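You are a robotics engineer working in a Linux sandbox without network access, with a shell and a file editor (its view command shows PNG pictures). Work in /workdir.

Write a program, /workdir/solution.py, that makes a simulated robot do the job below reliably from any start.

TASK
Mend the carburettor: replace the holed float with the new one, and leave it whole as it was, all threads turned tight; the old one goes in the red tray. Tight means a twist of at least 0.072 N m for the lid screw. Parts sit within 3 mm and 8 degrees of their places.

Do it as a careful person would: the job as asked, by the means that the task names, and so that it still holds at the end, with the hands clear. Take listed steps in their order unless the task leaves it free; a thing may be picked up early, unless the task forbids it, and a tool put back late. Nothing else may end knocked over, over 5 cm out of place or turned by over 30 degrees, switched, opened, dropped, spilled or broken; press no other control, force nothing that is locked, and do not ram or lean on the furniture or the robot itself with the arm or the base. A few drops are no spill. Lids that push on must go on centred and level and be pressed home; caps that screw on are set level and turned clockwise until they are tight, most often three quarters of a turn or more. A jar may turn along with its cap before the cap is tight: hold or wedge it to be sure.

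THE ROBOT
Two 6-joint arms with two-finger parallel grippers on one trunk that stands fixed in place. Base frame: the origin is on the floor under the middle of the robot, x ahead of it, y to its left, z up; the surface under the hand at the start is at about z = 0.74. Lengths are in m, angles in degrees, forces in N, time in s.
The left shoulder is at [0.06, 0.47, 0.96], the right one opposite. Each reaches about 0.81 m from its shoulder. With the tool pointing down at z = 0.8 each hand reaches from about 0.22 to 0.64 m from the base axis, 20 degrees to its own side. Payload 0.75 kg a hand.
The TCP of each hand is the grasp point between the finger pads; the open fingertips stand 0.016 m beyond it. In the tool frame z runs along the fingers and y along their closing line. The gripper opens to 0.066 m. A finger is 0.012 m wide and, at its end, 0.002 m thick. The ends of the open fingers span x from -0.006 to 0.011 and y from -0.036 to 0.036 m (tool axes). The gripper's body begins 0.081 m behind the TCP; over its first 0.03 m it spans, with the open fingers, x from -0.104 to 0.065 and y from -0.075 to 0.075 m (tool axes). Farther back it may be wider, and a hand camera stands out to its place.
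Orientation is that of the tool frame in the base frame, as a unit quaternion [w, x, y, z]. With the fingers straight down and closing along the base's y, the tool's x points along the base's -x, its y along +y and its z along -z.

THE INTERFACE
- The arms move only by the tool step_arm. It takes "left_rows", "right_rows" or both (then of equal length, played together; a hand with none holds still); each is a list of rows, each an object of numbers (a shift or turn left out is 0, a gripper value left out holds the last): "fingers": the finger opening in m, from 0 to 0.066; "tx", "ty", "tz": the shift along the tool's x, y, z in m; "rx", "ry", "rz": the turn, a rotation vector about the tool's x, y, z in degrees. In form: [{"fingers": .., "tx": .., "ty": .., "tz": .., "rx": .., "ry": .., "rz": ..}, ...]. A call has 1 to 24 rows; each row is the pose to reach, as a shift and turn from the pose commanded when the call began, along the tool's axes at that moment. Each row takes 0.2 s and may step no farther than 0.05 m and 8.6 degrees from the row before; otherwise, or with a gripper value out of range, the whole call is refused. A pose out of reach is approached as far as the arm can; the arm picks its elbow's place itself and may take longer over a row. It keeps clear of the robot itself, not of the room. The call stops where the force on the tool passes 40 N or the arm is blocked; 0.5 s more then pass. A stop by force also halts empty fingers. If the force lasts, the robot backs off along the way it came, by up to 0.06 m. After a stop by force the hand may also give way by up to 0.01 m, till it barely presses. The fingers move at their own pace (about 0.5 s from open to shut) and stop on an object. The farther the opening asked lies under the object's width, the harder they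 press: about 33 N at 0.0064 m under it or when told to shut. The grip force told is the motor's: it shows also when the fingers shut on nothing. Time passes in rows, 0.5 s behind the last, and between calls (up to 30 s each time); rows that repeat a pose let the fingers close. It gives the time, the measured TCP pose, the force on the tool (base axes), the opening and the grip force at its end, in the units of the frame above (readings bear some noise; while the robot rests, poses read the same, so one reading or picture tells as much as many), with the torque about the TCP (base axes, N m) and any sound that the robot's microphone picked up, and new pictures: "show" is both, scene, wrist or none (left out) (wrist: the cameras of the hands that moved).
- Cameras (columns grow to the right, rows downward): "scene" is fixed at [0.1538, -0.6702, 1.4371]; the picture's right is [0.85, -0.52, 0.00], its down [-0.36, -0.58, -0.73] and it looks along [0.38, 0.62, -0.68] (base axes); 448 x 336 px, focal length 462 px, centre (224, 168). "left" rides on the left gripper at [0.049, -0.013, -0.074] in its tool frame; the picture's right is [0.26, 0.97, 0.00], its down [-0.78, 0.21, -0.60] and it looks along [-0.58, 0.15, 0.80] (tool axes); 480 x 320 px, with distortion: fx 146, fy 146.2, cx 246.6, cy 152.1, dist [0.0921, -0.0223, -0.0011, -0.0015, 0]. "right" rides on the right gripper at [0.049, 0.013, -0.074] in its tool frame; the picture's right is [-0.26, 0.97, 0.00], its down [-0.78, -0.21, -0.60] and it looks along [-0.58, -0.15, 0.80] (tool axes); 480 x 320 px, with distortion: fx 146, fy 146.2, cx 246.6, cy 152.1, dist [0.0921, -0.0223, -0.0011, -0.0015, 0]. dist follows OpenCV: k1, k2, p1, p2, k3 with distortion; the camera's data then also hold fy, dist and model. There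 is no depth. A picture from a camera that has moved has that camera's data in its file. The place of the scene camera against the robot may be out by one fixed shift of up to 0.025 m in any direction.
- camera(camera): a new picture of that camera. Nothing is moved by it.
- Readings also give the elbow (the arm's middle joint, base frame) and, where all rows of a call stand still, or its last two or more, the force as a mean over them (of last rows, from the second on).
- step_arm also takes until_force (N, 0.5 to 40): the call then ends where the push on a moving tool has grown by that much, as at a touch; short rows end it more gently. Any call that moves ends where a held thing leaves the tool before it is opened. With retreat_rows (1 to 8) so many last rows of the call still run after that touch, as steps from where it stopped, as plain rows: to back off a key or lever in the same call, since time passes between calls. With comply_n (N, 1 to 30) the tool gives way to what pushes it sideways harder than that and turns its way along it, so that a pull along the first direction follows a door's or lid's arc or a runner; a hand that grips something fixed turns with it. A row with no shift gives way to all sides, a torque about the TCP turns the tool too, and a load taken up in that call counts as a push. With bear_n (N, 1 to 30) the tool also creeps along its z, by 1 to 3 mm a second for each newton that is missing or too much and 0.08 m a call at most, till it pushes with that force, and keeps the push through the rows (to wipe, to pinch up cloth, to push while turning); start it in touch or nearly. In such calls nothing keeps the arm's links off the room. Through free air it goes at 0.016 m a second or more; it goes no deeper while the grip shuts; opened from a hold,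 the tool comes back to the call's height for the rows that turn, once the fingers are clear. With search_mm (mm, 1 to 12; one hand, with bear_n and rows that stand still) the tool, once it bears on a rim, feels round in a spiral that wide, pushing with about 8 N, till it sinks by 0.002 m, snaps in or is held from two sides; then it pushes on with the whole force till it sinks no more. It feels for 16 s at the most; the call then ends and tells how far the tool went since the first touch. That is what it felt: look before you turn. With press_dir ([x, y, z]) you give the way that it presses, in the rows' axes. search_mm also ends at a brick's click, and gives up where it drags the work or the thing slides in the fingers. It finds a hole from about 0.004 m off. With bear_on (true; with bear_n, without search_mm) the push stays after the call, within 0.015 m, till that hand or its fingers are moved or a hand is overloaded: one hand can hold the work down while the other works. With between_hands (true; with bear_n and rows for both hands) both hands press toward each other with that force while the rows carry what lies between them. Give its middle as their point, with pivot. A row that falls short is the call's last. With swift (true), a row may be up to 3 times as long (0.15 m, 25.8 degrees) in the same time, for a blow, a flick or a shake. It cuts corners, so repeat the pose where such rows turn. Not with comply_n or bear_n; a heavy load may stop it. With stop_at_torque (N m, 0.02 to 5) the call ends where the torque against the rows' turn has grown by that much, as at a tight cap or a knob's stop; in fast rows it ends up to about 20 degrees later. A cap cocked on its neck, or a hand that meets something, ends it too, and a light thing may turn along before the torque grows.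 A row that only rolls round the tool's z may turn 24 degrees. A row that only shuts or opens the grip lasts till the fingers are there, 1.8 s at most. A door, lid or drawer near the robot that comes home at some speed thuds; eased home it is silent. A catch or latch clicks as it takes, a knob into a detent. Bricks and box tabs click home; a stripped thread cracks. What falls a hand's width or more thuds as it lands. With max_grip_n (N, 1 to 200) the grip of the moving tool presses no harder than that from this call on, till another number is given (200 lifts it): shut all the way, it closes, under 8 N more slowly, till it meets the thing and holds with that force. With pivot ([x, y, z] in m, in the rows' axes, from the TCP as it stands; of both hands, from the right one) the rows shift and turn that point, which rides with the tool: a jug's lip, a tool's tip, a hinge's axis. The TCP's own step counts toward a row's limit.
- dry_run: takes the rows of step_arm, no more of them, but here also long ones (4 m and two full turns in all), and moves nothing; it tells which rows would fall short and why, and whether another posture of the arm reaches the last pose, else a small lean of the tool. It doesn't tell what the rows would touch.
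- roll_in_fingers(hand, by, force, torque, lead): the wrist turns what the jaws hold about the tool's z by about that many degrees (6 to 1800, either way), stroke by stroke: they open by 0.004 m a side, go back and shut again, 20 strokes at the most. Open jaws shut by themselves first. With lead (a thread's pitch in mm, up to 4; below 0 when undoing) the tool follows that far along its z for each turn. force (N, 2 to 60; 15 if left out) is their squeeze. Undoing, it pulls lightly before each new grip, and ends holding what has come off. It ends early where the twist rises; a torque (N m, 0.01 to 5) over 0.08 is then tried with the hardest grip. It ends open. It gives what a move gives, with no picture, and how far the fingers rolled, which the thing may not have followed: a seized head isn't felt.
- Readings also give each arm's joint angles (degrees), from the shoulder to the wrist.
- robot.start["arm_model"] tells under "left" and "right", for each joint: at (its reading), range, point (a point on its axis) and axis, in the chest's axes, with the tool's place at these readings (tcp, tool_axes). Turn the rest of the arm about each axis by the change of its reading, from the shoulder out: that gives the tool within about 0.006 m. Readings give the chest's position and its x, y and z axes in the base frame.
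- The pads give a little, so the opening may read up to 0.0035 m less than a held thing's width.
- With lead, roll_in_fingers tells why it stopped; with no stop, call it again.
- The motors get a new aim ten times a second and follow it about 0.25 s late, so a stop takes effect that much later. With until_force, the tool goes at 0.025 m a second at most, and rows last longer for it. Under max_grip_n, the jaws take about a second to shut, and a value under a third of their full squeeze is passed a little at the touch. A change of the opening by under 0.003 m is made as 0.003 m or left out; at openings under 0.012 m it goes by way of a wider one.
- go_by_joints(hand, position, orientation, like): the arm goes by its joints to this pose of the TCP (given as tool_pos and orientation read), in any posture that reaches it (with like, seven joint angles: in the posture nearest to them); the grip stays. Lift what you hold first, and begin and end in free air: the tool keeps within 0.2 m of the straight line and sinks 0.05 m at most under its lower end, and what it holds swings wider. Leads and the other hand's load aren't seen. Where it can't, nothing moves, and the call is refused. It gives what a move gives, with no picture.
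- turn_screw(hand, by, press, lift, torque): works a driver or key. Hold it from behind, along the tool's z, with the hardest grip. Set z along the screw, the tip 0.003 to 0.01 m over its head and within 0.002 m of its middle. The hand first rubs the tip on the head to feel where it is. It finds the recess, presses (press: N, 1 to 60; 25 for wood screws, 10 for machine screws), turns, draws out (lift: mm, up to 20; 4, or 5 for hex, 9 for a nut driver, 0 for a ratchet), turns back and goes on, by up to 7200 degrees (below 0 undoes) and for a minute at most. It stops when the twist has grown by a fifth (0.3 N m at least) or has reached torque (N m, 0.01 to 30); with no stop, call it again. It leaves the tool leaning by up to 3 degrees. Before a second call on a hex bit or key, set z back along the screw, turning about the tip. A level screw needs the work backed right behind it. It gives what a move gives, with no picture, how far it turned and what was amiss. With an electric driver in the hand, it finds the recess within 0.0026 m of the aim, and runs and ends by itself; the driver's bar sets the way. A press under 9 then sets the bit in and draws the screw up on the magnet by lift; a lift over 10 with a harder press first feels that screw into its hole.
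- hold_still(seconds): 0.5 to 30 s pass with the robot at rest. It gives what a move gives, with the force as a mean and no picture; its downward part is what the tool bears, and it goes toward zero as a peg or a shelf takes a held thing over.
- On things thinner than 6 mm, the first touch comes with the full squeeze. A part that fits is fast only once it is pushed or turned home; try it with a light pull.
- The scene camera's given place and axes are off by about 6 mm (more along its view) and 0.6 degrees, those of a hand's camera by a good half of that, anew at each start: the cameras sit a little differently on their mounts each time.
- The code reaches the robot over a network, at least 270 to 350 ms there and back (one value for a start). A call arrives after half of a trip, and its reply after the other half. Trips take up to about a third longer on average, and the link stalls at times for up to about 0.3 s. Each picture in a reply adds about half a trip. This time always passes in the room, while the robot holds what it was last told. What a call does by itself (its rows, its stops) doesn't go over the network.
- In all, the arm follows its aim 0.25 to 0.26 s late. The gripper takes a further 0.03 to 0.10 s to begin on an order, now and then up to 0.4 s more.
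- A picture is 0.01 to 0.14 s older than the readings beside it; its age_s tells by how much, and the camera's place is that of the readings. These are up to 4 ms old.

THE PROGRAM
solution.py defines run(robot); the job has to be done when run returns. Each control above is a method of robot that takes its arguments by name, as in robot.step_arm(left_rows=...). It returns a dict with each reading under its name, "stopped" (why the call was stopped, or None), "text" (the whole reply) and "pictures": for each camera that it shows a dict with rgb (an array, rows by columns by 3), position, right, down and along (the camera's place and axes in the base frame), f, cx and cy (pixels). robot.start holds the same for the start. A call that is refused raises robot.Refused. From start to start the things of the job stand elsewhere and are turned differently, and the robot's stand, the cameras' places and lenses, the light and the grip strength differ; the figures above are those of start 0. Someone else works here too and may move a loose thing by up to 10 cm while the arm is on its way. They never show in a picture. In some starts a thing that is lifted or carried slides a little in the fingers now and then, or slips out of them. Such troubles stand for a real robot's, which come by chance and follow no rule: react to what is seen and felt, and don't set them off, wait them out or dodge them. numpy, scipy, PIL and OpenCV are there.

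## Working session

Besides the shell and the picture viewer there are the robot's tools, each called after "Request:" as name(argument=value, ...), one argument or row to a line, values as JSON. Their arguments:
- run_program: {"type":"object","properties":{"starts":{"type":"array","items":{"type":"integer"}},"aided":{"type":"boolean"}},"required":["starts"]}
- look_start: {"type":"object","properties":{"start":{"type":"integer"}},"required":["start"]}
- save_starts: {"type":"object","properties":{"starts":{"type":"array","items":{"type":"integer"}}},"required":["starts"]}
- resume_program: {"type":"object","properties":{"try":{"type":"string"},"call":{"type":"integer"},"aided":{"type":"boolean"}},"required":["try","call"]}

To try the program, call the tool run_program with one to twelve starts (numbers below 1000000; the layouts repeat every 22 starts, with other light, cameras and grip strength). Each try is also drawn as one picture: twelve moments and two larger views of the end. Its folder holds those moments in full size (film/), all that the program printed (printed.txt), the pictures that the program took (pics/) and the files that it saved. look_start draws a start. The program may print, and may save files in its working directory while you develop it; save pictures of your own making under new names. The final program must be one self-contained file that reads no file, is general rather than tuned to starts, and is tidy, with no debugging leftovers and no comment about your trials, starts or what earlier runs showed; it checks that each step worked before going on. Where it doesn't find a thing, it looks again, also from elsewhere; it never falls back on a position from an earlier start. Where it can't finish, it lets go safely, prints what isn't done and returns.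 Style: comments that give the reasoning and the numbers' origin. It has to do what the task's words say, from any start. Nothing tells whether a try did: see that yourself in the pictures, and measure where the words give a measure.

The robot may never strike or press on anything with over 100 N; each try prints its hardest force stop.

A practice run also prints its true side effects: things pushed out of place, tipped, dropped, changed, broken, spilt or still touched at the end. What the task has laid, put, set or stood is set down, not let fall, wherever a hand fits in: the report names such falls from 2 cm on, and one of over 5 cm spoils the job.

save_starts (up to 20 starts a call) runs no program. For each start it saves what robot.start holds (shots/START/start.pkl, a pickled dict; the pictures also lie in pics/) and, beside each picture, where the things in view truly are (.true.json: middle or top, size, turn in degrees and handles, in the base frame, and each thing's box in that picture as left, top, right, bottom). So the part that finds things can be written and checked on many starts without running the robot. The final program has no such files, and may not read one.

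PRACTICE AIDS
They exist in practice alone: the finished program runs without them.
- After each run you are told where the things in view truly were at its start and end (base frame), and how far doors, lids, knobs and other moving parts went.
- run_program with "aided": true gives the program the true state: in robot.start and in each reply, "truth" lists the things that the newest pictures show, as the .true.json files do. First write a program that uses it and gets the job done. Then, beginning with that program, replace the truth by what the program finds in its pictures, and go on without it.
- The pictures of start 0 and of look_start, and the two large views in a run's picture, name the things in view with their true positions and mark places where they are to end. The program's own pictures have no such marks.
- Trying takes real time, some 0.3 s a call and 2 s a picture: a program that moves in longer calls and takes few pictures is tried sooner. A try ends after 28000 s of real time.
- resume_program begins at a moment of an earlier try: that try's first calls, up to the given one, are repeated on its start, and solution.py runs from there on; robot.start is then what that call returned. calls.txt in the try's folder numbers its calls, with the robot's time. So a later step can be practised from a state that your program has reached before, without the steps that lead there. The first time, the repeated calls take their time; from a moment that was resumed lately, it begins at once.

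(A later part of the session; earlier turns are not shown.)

```bash
cd /workdir && cat src/c_models.py src/d_arm.py
```

```text
# -------------------------------------------------------------------- models
# Sizes in mm, measured by fitting these shapes to close pictures from many sides.
# The work frame has its origin on the bench under the middle of the float
# chamber, x toward the brass cap, y along the lid's two screws and z up.

RIM = 64.0         # top of the chamber's flange, where the lid lies
LID_TOP = 5.0      # above the rim: the face under the screw heads
BOSS_TOP = 25.0    # above the rim: the boss that the lid is lifted by
SCREW_Y = 31.0     # the screws stand this far to either side
SPIGOT = 4.0       # how far the lid reaches into the chamber


def diamond(radius, ear, low, high):
    return np.vstack([drum(radius, low, high)] + [drum(ear, low, high, 0, y, 16) for y in (-SCREW_Y, SCREW_Y)])


def pipe(*stations):
    """Part of the air passage, along y, from (radius, y) stations."""
    return np.vstack([ring(r, y, 52, 46, 16)[:, [0, 2, 1]] for r, y in stations])


BODY = [
    Solid(box((-36, 81), (-51.9, 61.2), (0, 4.7)), "blue"),
    *[Solid(drum(5.9, 4.7, 8.8, x, y, 12), "grey") for x in (-25.5, 15.6) for y in (-41.5, 51)],
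    Solid(box((32.8, 71.8), (42.5, 51.4), (4.7, 64)), "blue"),
    Solid(drum(15, 4.7, 26), "blue", outline=False),
    Solid(drum(23.2, 25.4, 53), "grey"),
    Solid(diamond(23.5, 6.7, 53, RIM), "grey"),
    Solid(drum(14.8, 80.1, 86.8, 52.1, -0.3), "brass"),
    Solid(drum(2.8, 86, 99, 52, 0, 8), "brass", outline=False),
    Solid(drum(12.5, 45, 81, 52, 0, 16), "grey", outline=False),
    Solid(pipe((15.5, 42), (15.5, -25))),
    Solid(pipe((15.5, -22), (21, -44))),
    Solid(box((15, 45), (-9, 9), (30, 52))),
]

# The lid's frame lies in its under face.
LID = [
    Solid(diamond(23.5, 7, 0, LID_TOP), "grey"),
    Solid(drum(11.5, LID_TOP, BOSS_TOP), "grey"),
    Solid(drum(3.5, BOSS_TOP, 36, sides=16), "brass", outline=False),
]
SEAT = shift(z=RIM * MM)


# A screw's frame lies in the under face of its head.
SHANK = 10.0
HEAD_RADIUS = 4.1
SCREW = [Solid(np.vstack([drum(HEAD_RADIUS, 0, 2.8, sides=24), ring(3, 4.9, sides=24)]), "brass"),
         Solid(drum(2.2, -SHANK, 0, sides=16), "brass")]

# The frames of these lie in their under faces.
FLOAT = [Solid(np.vstack([ring(15.5, 0), drum(17, 1.5, 24.5), ring(15.5, 26)]), "brass"),
         Solid(drum(5.2, 26, 47), "brass")]
DULL_FLOAT = [Solid(s.points / MM) for s in FLOAT]
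CHAMBER_FLOOR = 30.0
TRAY = [Solid(np.vstack([box((-55, 55), (-41, 41), (0, 22)), box((-51, 51), (-45, 45), (0, 22))]), "red")]
TRAY_FLOOR = 4.0
BLOCK_TOP = 12.0
BLOCK = [Solid(np.vstack([box((-35, 35), (-13.5, 13.5), (0, BLOCK_TOP)),
                          box((-32.5, 32.5), (-16, 16), (0, BLOCK_TOP))]), "wood")]
BLOCK_HOLE = 18.0  # its two holes lie this far from its middle
BLOCK_LIFT = 2.7   # a screw's head stands this far over it


def moved(solids, T):
    return [Solid(apply(T, s.points) / MM, s.colour, s.outline) for s in solids]


# A finger in the tool's frame, with its pad in the plane y = 0.
TIP = 16 * MM  # the fingertips stand this far beyond the TCP
FINGER_EDGES = MM * np.array([
    [(9.1, 3.2, 13.1), (14.1, 13.0, -11.0)],    # along its back
    [(6.5, 0.2, 16.0), (0.9, 0.1, 15.8)],       # across its tip
    [(-1.9, 0.2, 13.8), (-16.0, 4.1, -26.0)],   # along its pad, far from the camera
])
FINGER_HULLS = [
    np.vstack([box((-2, 9.5), (-1, 3), (17,)), box((-16, 17), (2, 18), (-20,))]),
    np.vstack([box((-16, 17), (2, 18), (-20,)), box((-24, 26), (5, 45), (-42,)), box((25,), (4, 45), (-25,))]),
    box((-30, 26), (4, 45), (-42, -80)),
]
FINGERS = {side: [Solid(hull * (1, side, 1)) for hull in FINGER_HULLS] for side in (-1, 1)}


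def finger_outline(picture, mount, opening):
    """Points along the fingers' straight edges (tool frame), with their outward normals in the picture."""
    points, normals = [], []
    to_camera = inverse(mount)
    for side in (-1, 1):
        for (a, b), count, outward in zip(FINGER_EDGES, (14, 4, 20), (-side, side, side)):
            line = (np.linspace(a, b, count) + (0, opening / 2, 0)) * (1, side, 1)
            along = unit(np.gradient(picture.project(apply(to_camera, line)), axis=0))
            points.append(line)
            normals.append(along[:, ::-1] * (-1, 1) * outward)
    return np.vstack(points), np.vstack(normals)


def fit_mount(nominal, shots):
    """Find the camera's true place on the hand from (picture, opening) shots of the fingers.

    The fingers are darker than nearly everything behind them. Returns the mount
    and the share of their outline that was matched.
    """
    def mount_of(values):
        return shift(*values[3:]) @ nominal @ small_move(np.r_[values[:3], 0, 0, 0])

    # A mount is off by up to about 10 mm, too far to match edges at once: try a grid first.
    steps = np.arange(-12, 12.1, 1.5) * MM
    grid = np.stack(np.meshgrid(steps, steps, steps), -1).reshape(-1, 3)
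    score = -(grid ** 2).sum(1) / (12 * MM) ** 2
    for picture, opening in shots:
        points, normals = finger_outline(picture, nominal, opening)
        pixels = picture.project(apply(inverse(nominal), points[None] - grid[:, None]))
        light = cv2.GaussianBlur(np.log(picture.rgb.mean(2) + 15), (0, 0), 1.0)
        rise = picture.sample(pixels + 2 * normals, light) - picture.sample(pixels - 2 * normals, light)
        score += np.clip(rise, -0.1, 0.4).sum(1)
    values = np.r_[0, 0, 0, grid[np.argmax(score)]]

    prior = np.diag(1 / np.array([np.radians(0.3)] * 3 + [4 * MM] * 3) ** 2)
    for reach in (4, 3, 2, 2):
        matches = []
        for picture, opening in shots:
            points, normals = finger_outline(picture, mount_of(values), opening)
            pixels = picture.project(apply(inverse(mount_of(values)), points))
            offsets = np.arange(-reach - 1.5, reach + 1.51, 0.5)
            light = picture.profiles(pixels, normals, offsets).mean(2)
            rise = light[:, 4:] - light[:, :-4]
            index = np.argmax(rise[:, 1:-1], 1) + 1
            edges = pixels + normals * (offsets[index + 2] + peak_offsets(rise, index, 0.5))[:, None]
            found = picture.shows(pixels) & (rise.max(1) > 6)
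            matches.append((picture, points[found], edges[found], normals[found]))

        def misses(v):
            to_camera = inverse(mount_of(v))
            return np.concatenate([((picture.project(apply(to_camera, points)) - edges) * normals).sum(1)
                                   for picture, points, edges, normals in matches])

        values, _, _ = robust_steps(misses, values, prior, reach / 8)
    return mount_of(values), (np.abs(misses(values)) < 0.7).sum() / (len(shots) * len(points))


# ----------------------------------------------------------------------- arms

DOWN = pose(np.diag([-1.0, 1.0, -1.0]))  # fingers down, closing along y, camera on the robot's side
OPEN = 0.066
BENCH_HEIGHT = 0.74
CRUISE = 0.165  # height of the TCP at which a held float clears the carburettor (0.1 m) by 15 mm
UPRIGHT_REACH = 0.58  # from the shoulder, with the fingers straight down


class Failure(Exception):
    """A step of the job that could not be done."""


class Mishap(Failure):
    """Something that a fresh look and another attempt may put right."""


def hand_pose(point, yaw, lean=0.0, pad=(0.0, 0.0, 0.0)):
    """The tool with its `pad` at a point, and its fingers leaning toward `yaw` about their closing line."""
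    return shift(*point) @ turn("z", yaw) @ turn("y", -lean) @ DOWN @ shift(*-np.asarray(pad))


class Arm:
    """One arm: its kinematics, what its readings are off by, and its joints' friction.

    All poses given to it and by it are true poses of the tool in the work frame.
    """

    JOINTS = [0, 1, 3, 4, 5, 6]  # the third of the seven listed joints is fixed
    # A joint stays put until its aim leads it by this many degrees (seen in 1 mm steps to and fro).
    DEAD_BAND = np.array([0.33, 0.68, 0.52, 0.10, 0.12, 0.05])
    # What the readings are off by: six joint offsets (degrees), a shift, and a
    # small turn and shift of the tool that holds only nearby.
    NEARBY = np.array([np.radians(0.2)] * 3 + [0.5 * MM] * 3)
    DOUBT = np.r_[1.0, 1.0, 1.0, 2.5, 2.5, 2.5, 25 * MM, 25 * MM, 12 * MM, NEARBY]

    def __init__(self, robot, hand):
        self.robot, self.hand = robot, hand
        model = robot.start["arm_model"][hand]
        chest = pose(np.array(robot.start["chest axes"], float).T, robot.start["chest position"])
        self.axes = unit(np.array(model["axis"])[self.JOINTS] @ chest[:3, :3].T)
        self.pivots = apply(chest, np.array(model["point"])[self.JOINTS])
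        self.zero = np.array(model["at"])[self.JOINTS]
        self.limits = np.array(model["range"])[self.JOINTS]
        u, _, vt = np.linalg.svd(np.array(model["tool_axes"]).T)
        self.rest = chest @ pose(u @ vt, model["tcp"])
        self.origin = np.array([0.0, 0.0, BENCH_HEIGHT])  # of the work frame, in the base frame
        self.error = np.zeros(15)
        self.doubt = np.diag(self.DOUBT ** 2)
        self.lead = np.zeros(6)  # of each joint's aim over the joint
        self.side = 1 if hand == "left" else -1
        self.held = None
        self.read = None
        self.take(robot.start)
        self.mount = inverse(self.read) @ Picture(robot.start["pictures"][hand]).read

    # -- kinematics

    def forward(self, joints):
        """Tool pose in the base frame, and its turn and shift (tool axes) per degree of each joint."""
        turns = Rotation.from_rotvec(self.axes * np.radians(joints - self.zero)[:, None]).as_matrix()
        T, axes, pivots = np.eye(4), [], []
        for rot, axis, pivot in zip(turns, self.axes, self.pivots):
            axes.append(T[:3, :3] @ axis)
            pivots.append(apply(T, pivot))
            T = T @ pose(rot, pivot - rot @ pivot)
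        T = T @ self.rest
        slopes = np.c_[axes @ T[:3, :3], np.cross(axes, T[:3, 3] - pivots) @ T[:3, :3]]
        return T, np.radians(slopes.T)

    def solve(self, T, joints):
        """Joints for a tool pose in the base frame, from a guess; None if there are none."""
        weight = np.array([0.2] * 3 + [1.0] * 3)
        for _ in range(40):
            here, slopes = self.forward(joints)
            miss, slopes = as_six(inverse(here) @ T) * weight, slopes * weight[:, None]
            if np.linalg.norm(miss) < 2e-5:
                return joints
            step = np.linalg.solve(slopes.T @ slopes + 1e-9 * np.eye(6), slopes.T @ miss)
            joints = joints + step * min(1.0, 20 / np.abs(step).max())
            joints[2] = max(joints[2], self.limits[2, 0])  # the elbow stays bent upward
        return None

    def offset(self, points):
        """Level way from the shoulder to points in the work frame."""
        return np.asarray(points)[..., :2] + (self.origin - self.error[6:9] - self.pivots[0])[:2]

    def distance(self, points):
        return np.linalg.norm(self.offset(points), axis=-1)

    def bearing(self, point):
        x, y = self.offset(point)
        return float(np.degrees(np.arctan2(y, x)))

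    def posture(self, target):
        """Joints for a target, or None unless they are well within their ranges."""
        goal = shift(*(self.origin - self.error[6:9])) @ target
        waist = self.bearing(target[:3, 3])
        roll = wrap(waist - yaw_of(target @ DOWN))
        sense = np.sign(self.axes[0, 2])  # the left arm counts these two joints the other way round
        joints = self.solve(goal, np.array([sense * waist, 40, 60, 0, 80, sense * roll]))
        if joints is None:
            return None
        joints = joints - self.error[:6]
        # A nearly straight elbow can hardly be steered, and the robot stops it at about 12 degrees.
        low, high = self.limits[:, 0] + (3, 3, 16, 3, 3, 4), self.limits[:, 1] - (3, 3, 3, 3, 3, 4)
        return joints if np.all((joints > low) & (joints < high)) else None

    def within_reach(self, target, pad=(0.0, 0.0, 0.0)):
        """The target, leant outward about the tool's point `pad` just as far as the arm needs."""
        point = apply(target, pad)
        about = shift(*point) @ turn("z", self.bearing(point))
        for lean in np.r_[0:10, 10:46:3]:
            leant = about @ turn("y", -lean) @ inverse(about) @ target
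            if self.posture(leant) is not None:
                return leant
        raise Mishap(f"the {self.hand} hand cannot reach that far")

    def view_of(self, point, height, swing=0.0):
        """A pose from which the camera sees a point on the bench clear of the fingers."""
        back = max(self.distance(point) - 0.5, 0.0)
        # The camera is 0.05 m nearer and 0.07 m higher than the TCP; it sees best 15 degrees off the tool's axis.
        lean = np.clip(np.degrees(np.arctan2(back + 0.05, height + 0.07)) - 15, 0, 35)
        above = shift(point[0], point[1], height) @ turn("z", self.bearing(point))
        return self.within_reach(above @ shift(x=-back) @ turn("y", -lean) @ turn("z", swing) @ DOWN)

    # -- readings

    def take(self, reply):
        before = self.read
        w, x, y, z = reply[self.hand + "_orientation"]
        self.read = pose(Rotation.from_quat([x, y, z, w]).as_matrix(), reply[self.hand + "_tool_pos"])
        self.joints = np.array(reply[self.hand + "_joint angles"], float)[self.JOINTS]
        self.opening = reply[self.hand + "_gripper_width"]
        self.grip = reply[self.hand + "_grasp_force"]
        if before is not None:
            # The part of the error that holds only nearby fades over some 6 cm or 60 degrees.
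            way = inverse(before) @ self.read
            kept = np.exp(-np.linalg.norm(way[:3, 3]) / 0.06 - angle_of(way) / 60 - 0.05)
            fade = np.r_[np.ones(9), np.full(6, kept)]
            self.error = self.error * fade
            self.doubt = self.doubt * np.outer(fade, fade) + np.diag((1 - fade ** 2) * self.DOUBT ** 2)

    def tool(self, error=None):
        """Where the tool truly is."""
        error = self.error if error is None else error
        bend = self.forward(self.joints + error[:6])[0] @ inverse(self.forward(self.joints)[0])
        return shift(*(error[6:9] - self.origin)) @ bend @ self.read @ small_move(error[9:])

    def camera(self):
        return self.tool() @ self.mount

    def fingers(self):
        """The fingers as solids in the camera's frame."""
        return [(solid, inverse(self.mount) @ shift(y=side * self.opening / 2))
                for side, solids in FINGERS.items() for solid in solids]

    def look(self):
        data = self.robot.camera(camera=self.hand)["pictures"][self.hand]
        return Picture(data)

    def locate(self, picture, solids, others=(), reaches=(4, 3, 2)):
        """Learn the tool's true pose from a picture of solids that stand in the work frame."""
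        tool = self.tool()
        slopes = np.array([as_six(inverse(tool) @ self.tool(self.error + 1e-6 * e)) / 1e-6
                           for e in np.eye(15)]).T
        fit = fit_model(picture, solids, lambda v: inverse(tool @ small_move(v) @ self.mount),
                        slopes @ self.doubt @ slopes.T, self.fingers() + list(others), reaches)
        fit.used = fit.matched >= 25 and fit.share >= 0.6
        if fit.used:
            self.doubt = np.linalg.inv(np.linalg.inv(self.doubt) + slopes.T @ fit.information @ slopes)
            self.error = self.error + self.doubt @ slopes.T @ (fit.pull + fit.information @ fit.values)
        return fit

    # -- moves

    def play(self, rows, **options):
        reply = self.robot.step_arm(**{self.hand + "_rows": rows}, **options)
        self.take(reply)
        if self.held and self.opening < self.held.width / 2:
            thing, self.held = self.held, None
            raise Mishap(f"the {thing.name} slipped out of the fingers")
        return reply

    def set_fingers(self, opening):
        self.play([{"fingers": float(opening)}] * 2)

    def drive(self, path, leads, fingers=None, touching=False, **options):
        """Play joint changes `path`, with each joint's aim led by `leads`."""
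        joints, before = self.joints, self.read
        aim = inverse(self.forward(joints + self.lead)[0])
        rows = []
        for change, lead in zip(path, leads):
            six = as_six(aim @ self.forward(joints + change + lead)[0])
            row = dict(zip(("rx", "ry", "rz", "tx", "ty", "tz"), map(float, np.r_[np.degrees(six[:3]), six[3:]])))
            if fingers is not None:
                row["fingers"] = float(fingers)
            rows.append(row)
        reply = self.play(rows, **options)
        if reply["stopped"]:
            self.lead = np.array(leads[-1], float)
        else:
            gone = self.solve(self.forward(joints)[0] @ inverse(before) @ self.read, self.joints)
            gone = (self.joints if gone is None else gone) - joints
            # A joint that has moved freely trails its aim by its dead band; what seems more is sag.
            # Any other may be held by a contact, and would leap when let go if its lead were lost track of.
            limit = self.DEAD_BAND + 2.0 * (touching | (np.abs(gone) < 0.08))
            self.lead = np.clip(path[-1] + leads[-1] - gone, -limit, limit)
        return reply

    def move(self, target, fingers=None, pace=0.025, **options):
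        """Go straight to a pose, `pace` metres a row at most, with the joints' friction taken up."""
        here = self.tool()
        way = as_six(inverse(here) @ target)
        length = max(np.linalg.norm(way[3:]) / pace, np.degrees(np.linalg.norm(way[:3])) / 6.5)
        if length > 18:
            reply = self.move(here @ small_move(way / 2), fingers, pace, **options)
            return reply if reply["stopped"] else self.move(target, fingers, pace, **options)
        # The last rows are short, or the arm would slide on past its aim.
        steps = np.r_[np.ones(int(np.ceil(length))), 0.5, 0.2]
        first = self.joints + self.error[:6]
        start, joints = self.forward(first)[0], [first]
        for share in np.cumsum(steps) / steps.sum():
            joints.append(self.solve(start @ small_move(way * share), joints[-1]))
            if joints[-1] is None:
                raise Mishap(f"the {self.hand} hand cannot reach that far")
        path = np.array(joints) - first
        pushes = np.diff(path, axis=0) / (steps / steps.sum())[:, None]
        leads = self.DEAD_BAND * np.clip(pushes / 0.05, -1, 1)
        return self.drive(path, np.vstack([leads[:1], leads]), fingers, **options)

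    def ease(self):
        """Stop pressing on what the tool has come down on, without leaving it."""
        back = -0.8 * self.DEAD_BAND * np.sign(self.lead) * (0, 1, 1, 0, 0, 0)
        self.drive([np.zeros(6)] * 3, [np.zeros(6), back, back], touching=True)

    def travel(self, target, fingers=None):
        """Go to a pose over the top of everything on the bench."""
        stops = [self.within_reach(shift(z=CRUISE - T[2, 3]) @ T)
                 for T in (self.tool(), target) if T[2, 3] < CRUISE - 0.01]
        for stop in stops + [target]:
            if self.move(stop, fingers)["stopped"]:
                raise Mishap(f"the {self.hand} arm met something on its way")

    def miss(self, target):
        """Turn and shift from the tool to a target, in the tool's axes."""
        return as_six(inverse(self.tool()) @ target)

    def settle(self, target, aside=0.9 * MM, along=0.35 * MM, degrees=1.0, tries=10):
        """Creep up on a nearby pose, to within `aside` across the fingers and `along` them.

        The wrist has little friction, so it does the finest part. Even so a joint
        slips by up to 0.3 degrees at a time, and several tries may be needed.
        """
        weight = 1 / np.array([np.radians(degrees)] * 3 + [aside, aside, along])
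        for _ in range(tries):
            miss = self.miss(target) * weight
            if max(np.linalg.norm(miss[:3]), np.linalg.norm(miss[3:5]), abs(miss[5])) < 1:
                return True
            slopes = self.forward(self.joints)[1] * weight[:, None]
            options = []
            for heavy in np.ndindex(2, 2, 2):
                used = slopes * np.r_[heavy, 1, 1, 1]
                change = np.linalg.solve(used.T @ used + 0.01 * np.eye(6), used.T @ miss)
                options.append((np.sum((miss - used @ change) ** 2) + 0.2 * sum(heavy), change))
            change = 0.8 * min(options, key=lambda option: option[0])[1]
            # A joint that would not budge is pushed a little harder.
            harder = np.clip(self.lead * np.sign(change) - self.DEAD_BAND, 0, 0.2)
            lead = (self.DEAD_BAND + harder) * np.clip(change / 0.04, -1, 1)
            self.drive([change * 0.3, change], [lead] * 2)
        return False

    def swivel(self, point, spot, degrees, fingers, pace=20.0):
        """Set the fingers, then turn about the upright through the tool's `point`, which ends over `spot`.

        The wrist alone does it, leaning by a degree or so, so that the other joints stay put.
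        """
        first = self.joints + self.error[:6]
        here = self.tool()
        base = here @ inverse(self.forward(first)[0])

        def state(change):
            T = base @ self.forward(first + change)[0]
            return np.r_[apply(T, point)[:2] / MM, yaw_of(T @ inverse(here))]

        start, end = state(np.zeros(6)), np.r_[np.asarray(spot)[:2] / MM, degrees]
        path = [np.zeros(6)]
        for goal in np.linspace(start, end, max(int(np.ceil(abs(degrees) / pace)), 1) + 1)[1:]:
            change = path[-1].copy()
            for _ in range(3):
                now = state(change)
                slopes = np.array([(state(change + 0.01 * e) - now) / 0.01 for e in np.eye(6)[3:]]).T
                change[3:] += np.linalg.solve(slopes, goal - now)
            path.append(change)
        leads = [self.DEAD_BAND * np.clip(step / 0.05, -1, 1) for step in np.diff(path, axis=0)]
        return self.drive(path + path[-1:], [self.lead] + leads + leads[-1:], fingers, touching=True, swift=pace > 8)
```

```bash
cd /workdir && cat src/e_things.py
```

```text
# --------------------------------------------------------------------- things

class Thing:
    """A loose thing: its shape, how it is gripped, and where it is."""

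    def __init__(self, name, solids, grip_height=0.0, pad=(0, 0, 0), width=0.0, opening=0.0, foot=0.0):
        self.name, self.solids = name, solids
        self.grip_height = grip_height * MM  # this point of its axis goes to ...
        self.pad = np.array(pad) * MM        # ... this point between the fingertips
        self.width, self.opening = width * MM, opening * MM
        self.foot = foot * MM                # how far it reaches below its frame
        points = np.vstack([solid.points for solid in solids])
        self.size = np.ptp(points, axis=0)
        self.radius = np.linalg.norm(points[:, :2], axis=1).max()
        self.pose = None   # where it stands, if that is known
        self.hold = None   # its pose in the tool, while a hand has it
        self.yaw = 0.0     # as last seen, to tell its two alike ends apart
        self.seated = False  # in its place on the carburettor

    def grip_point(self, T):
        return apply(T, (0, 0, self.grip_height))


class Screw(Thing):
    PITCH = 0.7 * MM   # an M4 thread
    TRAVEL = 3.5 * MM  # how far the head rises until the thread lets go

    def __init__(self, side):
        # The fingertips, which are centred at x = 3 mm, come down to 1.7 mm above the head's under face.
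        super().__init__("left screw" if side > 0 else "right screw", SCREW, 3.7, (3, 0, 14), 7.7, 14)
        self.side = side
        self.lift = 0.0    # of its head over the lid
        self.rest = None   # height of the pads as the fingertips rest on the lid beside it
        self.arm = None    # the one that turns it
        self.parked = False  # in the block


class Bench:
    """What is known of the bench and the things on it, and how the hand cameras find it out."""

    CELL = 5 * MM
    # Points to look at, round the carburettor, when searching.
    VIEWS = MM * np.array([(0, 0), (20, 130), (30, -150), (-130, 0), (110, 120), (110, -90),
                           (-120, 160), (-100, -200), (40, 240), (60, -260)])

    def __init__(self):
        self.lid = Thing("lid", LID, 17, (2, 0, 11), 22.5, 40, SPIGOT)
        self.old_float = Thing("holed float", DULL_FLOAT, 40, (2, 0, 9), 10.2, 25)
        self.new_float = Thing("new float", FLOAT, 40, (2, 0, 9), 10.2, 30)
        self.block = Thing("screw block", BLOCK, 7.5, (3, 0, 14), 31.5, 60)
        self.tray = Thing("red tray", TRAY)
        self.screws = [Screw(-1), Screw(1)]
        self.things = [self.lid, self.old_float, self.new_float, self.block, self.tray, *self.screws]
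        self.lid.pose, self.old_float.pose = SEAT, shift(z=CHAMBER_FLOOR * MM)
        for thing in (self.lid, self.old_float, *self.screws):
            thing.seated = True
        xs, ys = np.arange(-0.3, 0.2, self.CELL), np.arange(-0.35, 0.35, self.CELL)
        self.cells = np.stack(np.meshgrid(xs, ys, [0.0], indexing="ij"), -1)[:, :, 0]
        self.bare = np.zeros(self.cells.shape[:2], bool)

    # -- where things are

    def lid_hole(self, screw):
        return SEAT @ shift(y=screw.side * SCREW_Y * MM, z=LID_TOP * MM)

    def block_hole(self, screw):
        return self.block.pose @ shift(x=screw.side * BLOCK_HOLE * MM, z=BLOCK_TOP * MM)

    def place_of(self, arm, thing):
        if thing is arm.held:
            return arm.tool() @ thing.hold
        if thing in self.screws and thing.seated:
            return self.lid_hole(thing) @ shift(z=thing.lift)
        if thing in self.screws and thing.parked and self.block.pose is not None:
            return self.block_hole(thing) @ shift(z=BLOCK_LIFT * MM)
        return thing.pose

    def solids(self, arm, *without):
        """The known things in the frame of an arm's camera."""
        to_camera = inverse(arm.camera())
        places = [(thing, self.place_of(arm, thing)) for thing in self.things if thing not in without]
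        return [(solid, to_camera @ T) for thing, T in places if T is not None for solid in thing.solids]

    def surroundings(self, arm, *without):
        """All that may hide something or stand behind it."""
        to_camera = inverse(arm.camera())
        return self.solids(arm, *without) + arm.fingers() + [(solid, to_camera) for solid in BODY]

    # -- looking

    def locate(self, arm, picture, reaches):
        """Learn the arm's true pose from the carburettor, which is bolted down."""
        if self.lid.seated:
            return arm.locate(picture, BODY + moved(LID, self.lid.pose), self.solids(arm, self.lid), reaches)
        return arm.locate(picture, BODY, self.solids(arm), reaches)

    def look(self, arm):
        picture = arm.look()
        picture.located = any(self.locate(arm, picture, reaches).used for reaches in ((4, 3, 2), (9, 6, 4, 3, 2)))
        picture.names = colour_names(picture, arm.camera())
        if arm.tool()[2, 3] > 0.13:
            self.map_bare(arm, picture)
        return picture

    def find_carburettor(self, arm):
        """Put the work frame on the blue patch that has the carburettor's outline.

        The engine's base and the leaflet's drawings are blue too, but fail the outline.
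        """
        picture, camera = arm.look(), arm.camera()
        names = colour_names(picture, camera)
        best, most = None, 40
        for plate, length, width in patches(picture, camera, names == "blue", 0.005, gap=9):
            if 0.07 < length < 0.2 and width > 0.04:
                trial = copy.copy(arm)
                trial.origin = arm.origin + (plate[:3, 3] - BODY[0].points.mean(0)) * (1, 1, 0)
                fit = self.locate(trial, picture, (12, 8, 5, 3, 2))
                if fit.used and fit.matched > most:
                    best, most = trial, fit.matched
        if best:
            arm.origin, arm.error, arm.doubt = best.origin, best.error, best.doubt
        return best is not None

    def fit_thing(self, arm, picture, thing, guess, spread, reaches):
        """The pose of a thing near a guess and how much outline bears it out; None if it isn't there."""
        riders = [screw for screw in self.screws if screw.parked] if thing is self.block else []
        others, to_camera = self.surroundings(arm, thing, *riders), inverse(arm.camera())
        fit = fit_model(picture, thing.solids, lambda v: to_camera @ guess @ small_move(v), spread, others, reaches)
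        T = guess @ small_move(fit.values)
        scene = [(solid, to_camera @ T) for solid in thing.solids] + others
        if fit.matched >= 12 and fit.share >= 0.6 and colour_share(picture, picture.names, scene,
                                                                    len(thing.solids)) >= 0.55:
            return T, fit.matched
        return None

    def spot(self, arm, picture, thing):
        """Find a thing that stands on the bench: where it was last, or else anywhere in the picture."""
        def standing(T, yaw):
            return shift(T[0, 3], T[1, 3], thing.foot + np.clip(T[2, 3] - thing.foot, -2 * MM, 2 * MM)) @ turn("z", yaw)

        # The arm's idea of the bench's height is good to 2 mm, of its level to a third of a degree.
        spread = [0.005, 0.005, 0.15, 8 * MM, 8 * MM, 2 * MM]
        found = []
        if thing.pose is not None:
            found.append(self.fit_thing(arm, picture, thing, standing(thing.pose, thing.yaw), spread, (6, 4, 3, 2)))
        if not any(found):
            long_way = 90 * (thing.size[1] > thing.size[0] + MM)
            mask = picture.names == thing.solids[0].colour
            for patch, length, width in patches(picture, arm.camera(), mask, thing.size[2] / 2):
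                sizes = np.array([length, width]) / np.sort(thing.size[:2])[::-1]
                if 0.6 < sizes.min() and sizes.max() < 2.2 and np.linalg.norm(patch[:2, 3]) < 0.36:
                    yaw = thing.yaw + wrap(yaw_of(patch) - long_way - thing.yaw, 180)
                    found.append(self.fit_thing(arm, picture, thing, standing(patch @ shift(z=thing.foot), yaw), spread, (8, 5, 3, 2)))
        if any(found):
            thing.pose = max(filter(None, found), key=lambda result: result[1])[0]
            thing.yaw = yaw_of(thing.pose)
        return any(found)

    def find(self, arm, thing):
        """Look round the bench for a thing, beginning where it was last."""
        last = [] if thing.pose is None else [thing.pose[:2, 3]]
        for point in last + list(self.VIEWS):
            arm.travel(arm.view_of(point, 0.2), fingers=None if arm.held else 0.02)
            if self.spot(arm, self.look(arm), thing):
                return
        thing.pose = None
        raise Failure(f"the {thing.name} is nowhere to be seen")

    def fit_hold(self, arm, picture):
        """Measure how the held thing sits in the fingers. The pads leave it free to slide and to tip between them."""
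        thing = arm.held
        about = shift(*thing.pad)
        small = thing in self.screws  # only its part between the fingertips shows, so these must not mask it
        others = [] if small else self.surroundings(arm, thing)
        # Tipping and sliding along the line of sight look much alike, so it counts
        # as upright as it was picked up unless that leaves the outline unexplained.
        for tipping, reaches in ((0.015, (3, 2, 2)), (0.3, (8, 5, 3, 2, 2))):
            def hold(v):
                return about @ small_move(v) @ inverse(about) @ thing.hold
            spread = [0.003, tipping, 0.12 if thing is self.lid else 0.01, 2 * MM, 0.3 * MM, 1.2 * MM]
            fit = fit_model(picture, thing.solids, lambda v: inverse(arm.mount) @ hold(v), spread, others,
                            (6,) * (thing is self.lid) + reaches, 1.0 if small else 2.0)
            if fit.matched >= (30 if thing is self.lid else 15) and fit.share >= 0.6:
                thing.hold = hold(fit.values)
                return True
        return False

    def check_lid(self, arm):
        """Whether the lid lies flat on the chamber with its holes over the threads, to half a millimetre."""
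        self.lid.seated = False
        picture = self.look(arm)
        self.lid.seated = True
        to_camera = inverse(arm.camera())
        fit = fit_model(picture, LID, lambda v: to_camera @ SEAT @ small_move(v),
                        [0.05, 0.05, 0.15, 1.5 * MM, 1.5 * MM, 2 * MM], self.surroundings(arm, self.lid), (7, 4, 3, 2, 2))
        off = small_move(fit.values)
        home = (picture.located and fit.matched >= 30 and abs(yaw_of(off)) < 1.3 and tilt_of(off) < 3
                and np.linalg.norm(off[:3, 3]) < 2 * MM)
        self.lid.pose = SEAT if home else SEAT @ off
        return home

    def head_lift(self, arm, picture, hole):
        """How far a screw's head stands over the mouth of a hole; None if there is no head.

        The head is some 12 pixels wide and full of highlights, so the middle of its
        brass patch says more than its edges do: it is good to about 0.5 mm.
        """
        lifts = np.arange(-3, 9, 0.1) * MM
        middles = apply(inverse(arm.camera()) @ hole, np.outer(lifts + 1.7 * MM, (0, 0, 1)))
        pixels = picture.project(middles)
        steps = np.arange(-14, 14.01, 0.25)
        window = pixels[len(lifts) // 2] + np.stack(np.meshgrid(steps, steps), -1)
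        shades = picture.sample(window, chroma(cv2.GaussianBlur(picture.rgb, (0, 0), 0.6)))
        yellow = shades[..., 0] - shades[..., 1]
        count, index = cv2.connectedComponents((yellow > np.median(yellow) + 0.45).astype(np.uint8))
        radius = picture.focal[0] * HEAD_RADIUS * MM / middles[0, 2]
        for k in range(1, count):
            patch = cv2.moments(cv2.convexHull(window[index == k].astype(np.float32)))
            if 0.5 < patch["m00"] / (np.pi * radius ** 2) < 1.6:
                misses = np.linalg.norm(pixels - np.array([patch["m10"], patch["m01"]]) / patch["m00"], axis=1)
                if misses.min() < 2:
                    return lifts[np.argmin(misses)]
        return None

    # -- free room

    def map_bare(self, arm, picture):
        """Note which cells of the bench show nothing but bench."""
        points = apply(inverse(arm.camera()), self.cells.reshape(-1, 3))
        pixels = picture.project(points)
        seen = np.flatnonzero(picture.shows(pixels) & (points[:, 2] > 0.1) & (np.linalg.norm(points, axis=1) < 0.45))
        owner, _ = first_hits(points[seen], self.surroundings(arm))
        seen = seen[owner < 0]
        # The screwdriver's shaft mirrors the bench's colour, but shows as a thin line.
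        light = picture.rgb.mean(2).astype(np.uint8)
        line = np.abs(np.log((cv2.GaussianBlur(light, (3, 3), 0) + 10.0) / (cv2.medianBlur(light, 15) + 10.0))) > 0.2
        plain = cv2.erode(((picture.names == "bench") & ~line).astype(np.uint8), np.ones((3, 3), np.uint8))
        columns, rows = pixels[seen].round().astype(int).T
        self.bare.flat[seen] = plain[rows, columns]

    def room(self, moving):
        """For each cell, the distance to the nearest thing other than `moving`, or to what hasn't been seen."""
        room = cv2.distanceTransform(np.pad(self.bare, 1).astype(np.uint8), cv2.DIST_L2, 5)[1:-1, 1:-1] * self.CELL
        for thing in self.things:
            if thing is not moving and thing.pose is not None:
                beyond = np.abs(apply(inverse(thing.pose), self.cells)[..., :2]) - thing.size[:2] / 2
                room = np.minimum(room, np.linalg.norm(np.maximum(beyond, 0), axis=-1))
        return room

    def free_spot(self, thing, arms):
        """A free place for a thing, as easy as may be for the given arms to reach."""
        room, needed = self.room(thing), max(thing.radius, 0.025) + 0.01
        # The hand needs more room beside the carburettor, which is taller than the fingers are long.
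        near = np.linalg.norm(self.cells - BODY[0].points.mean(0), axis=-1)
        cost = 0.3 * near + 3 * np.maximum(0.14 - near, 0) - np.minimum(room, needed + 0.025)
        cost += sum(3 * np.maximum(arm.distance(self.cells) - UPRIGHT_REACH + 0.02, 0) for arm in arms)
        cost[(room < needed) | (self.cells[..., 0] > 0.04)] = np.inf  # the leaflet stands behind
        if np.isinf(cost.min()):
            return None
        return shift(*self.cells.reshape(-1, 3)[np.argmin(cost)]) @ shift(z=thing.foot)
```

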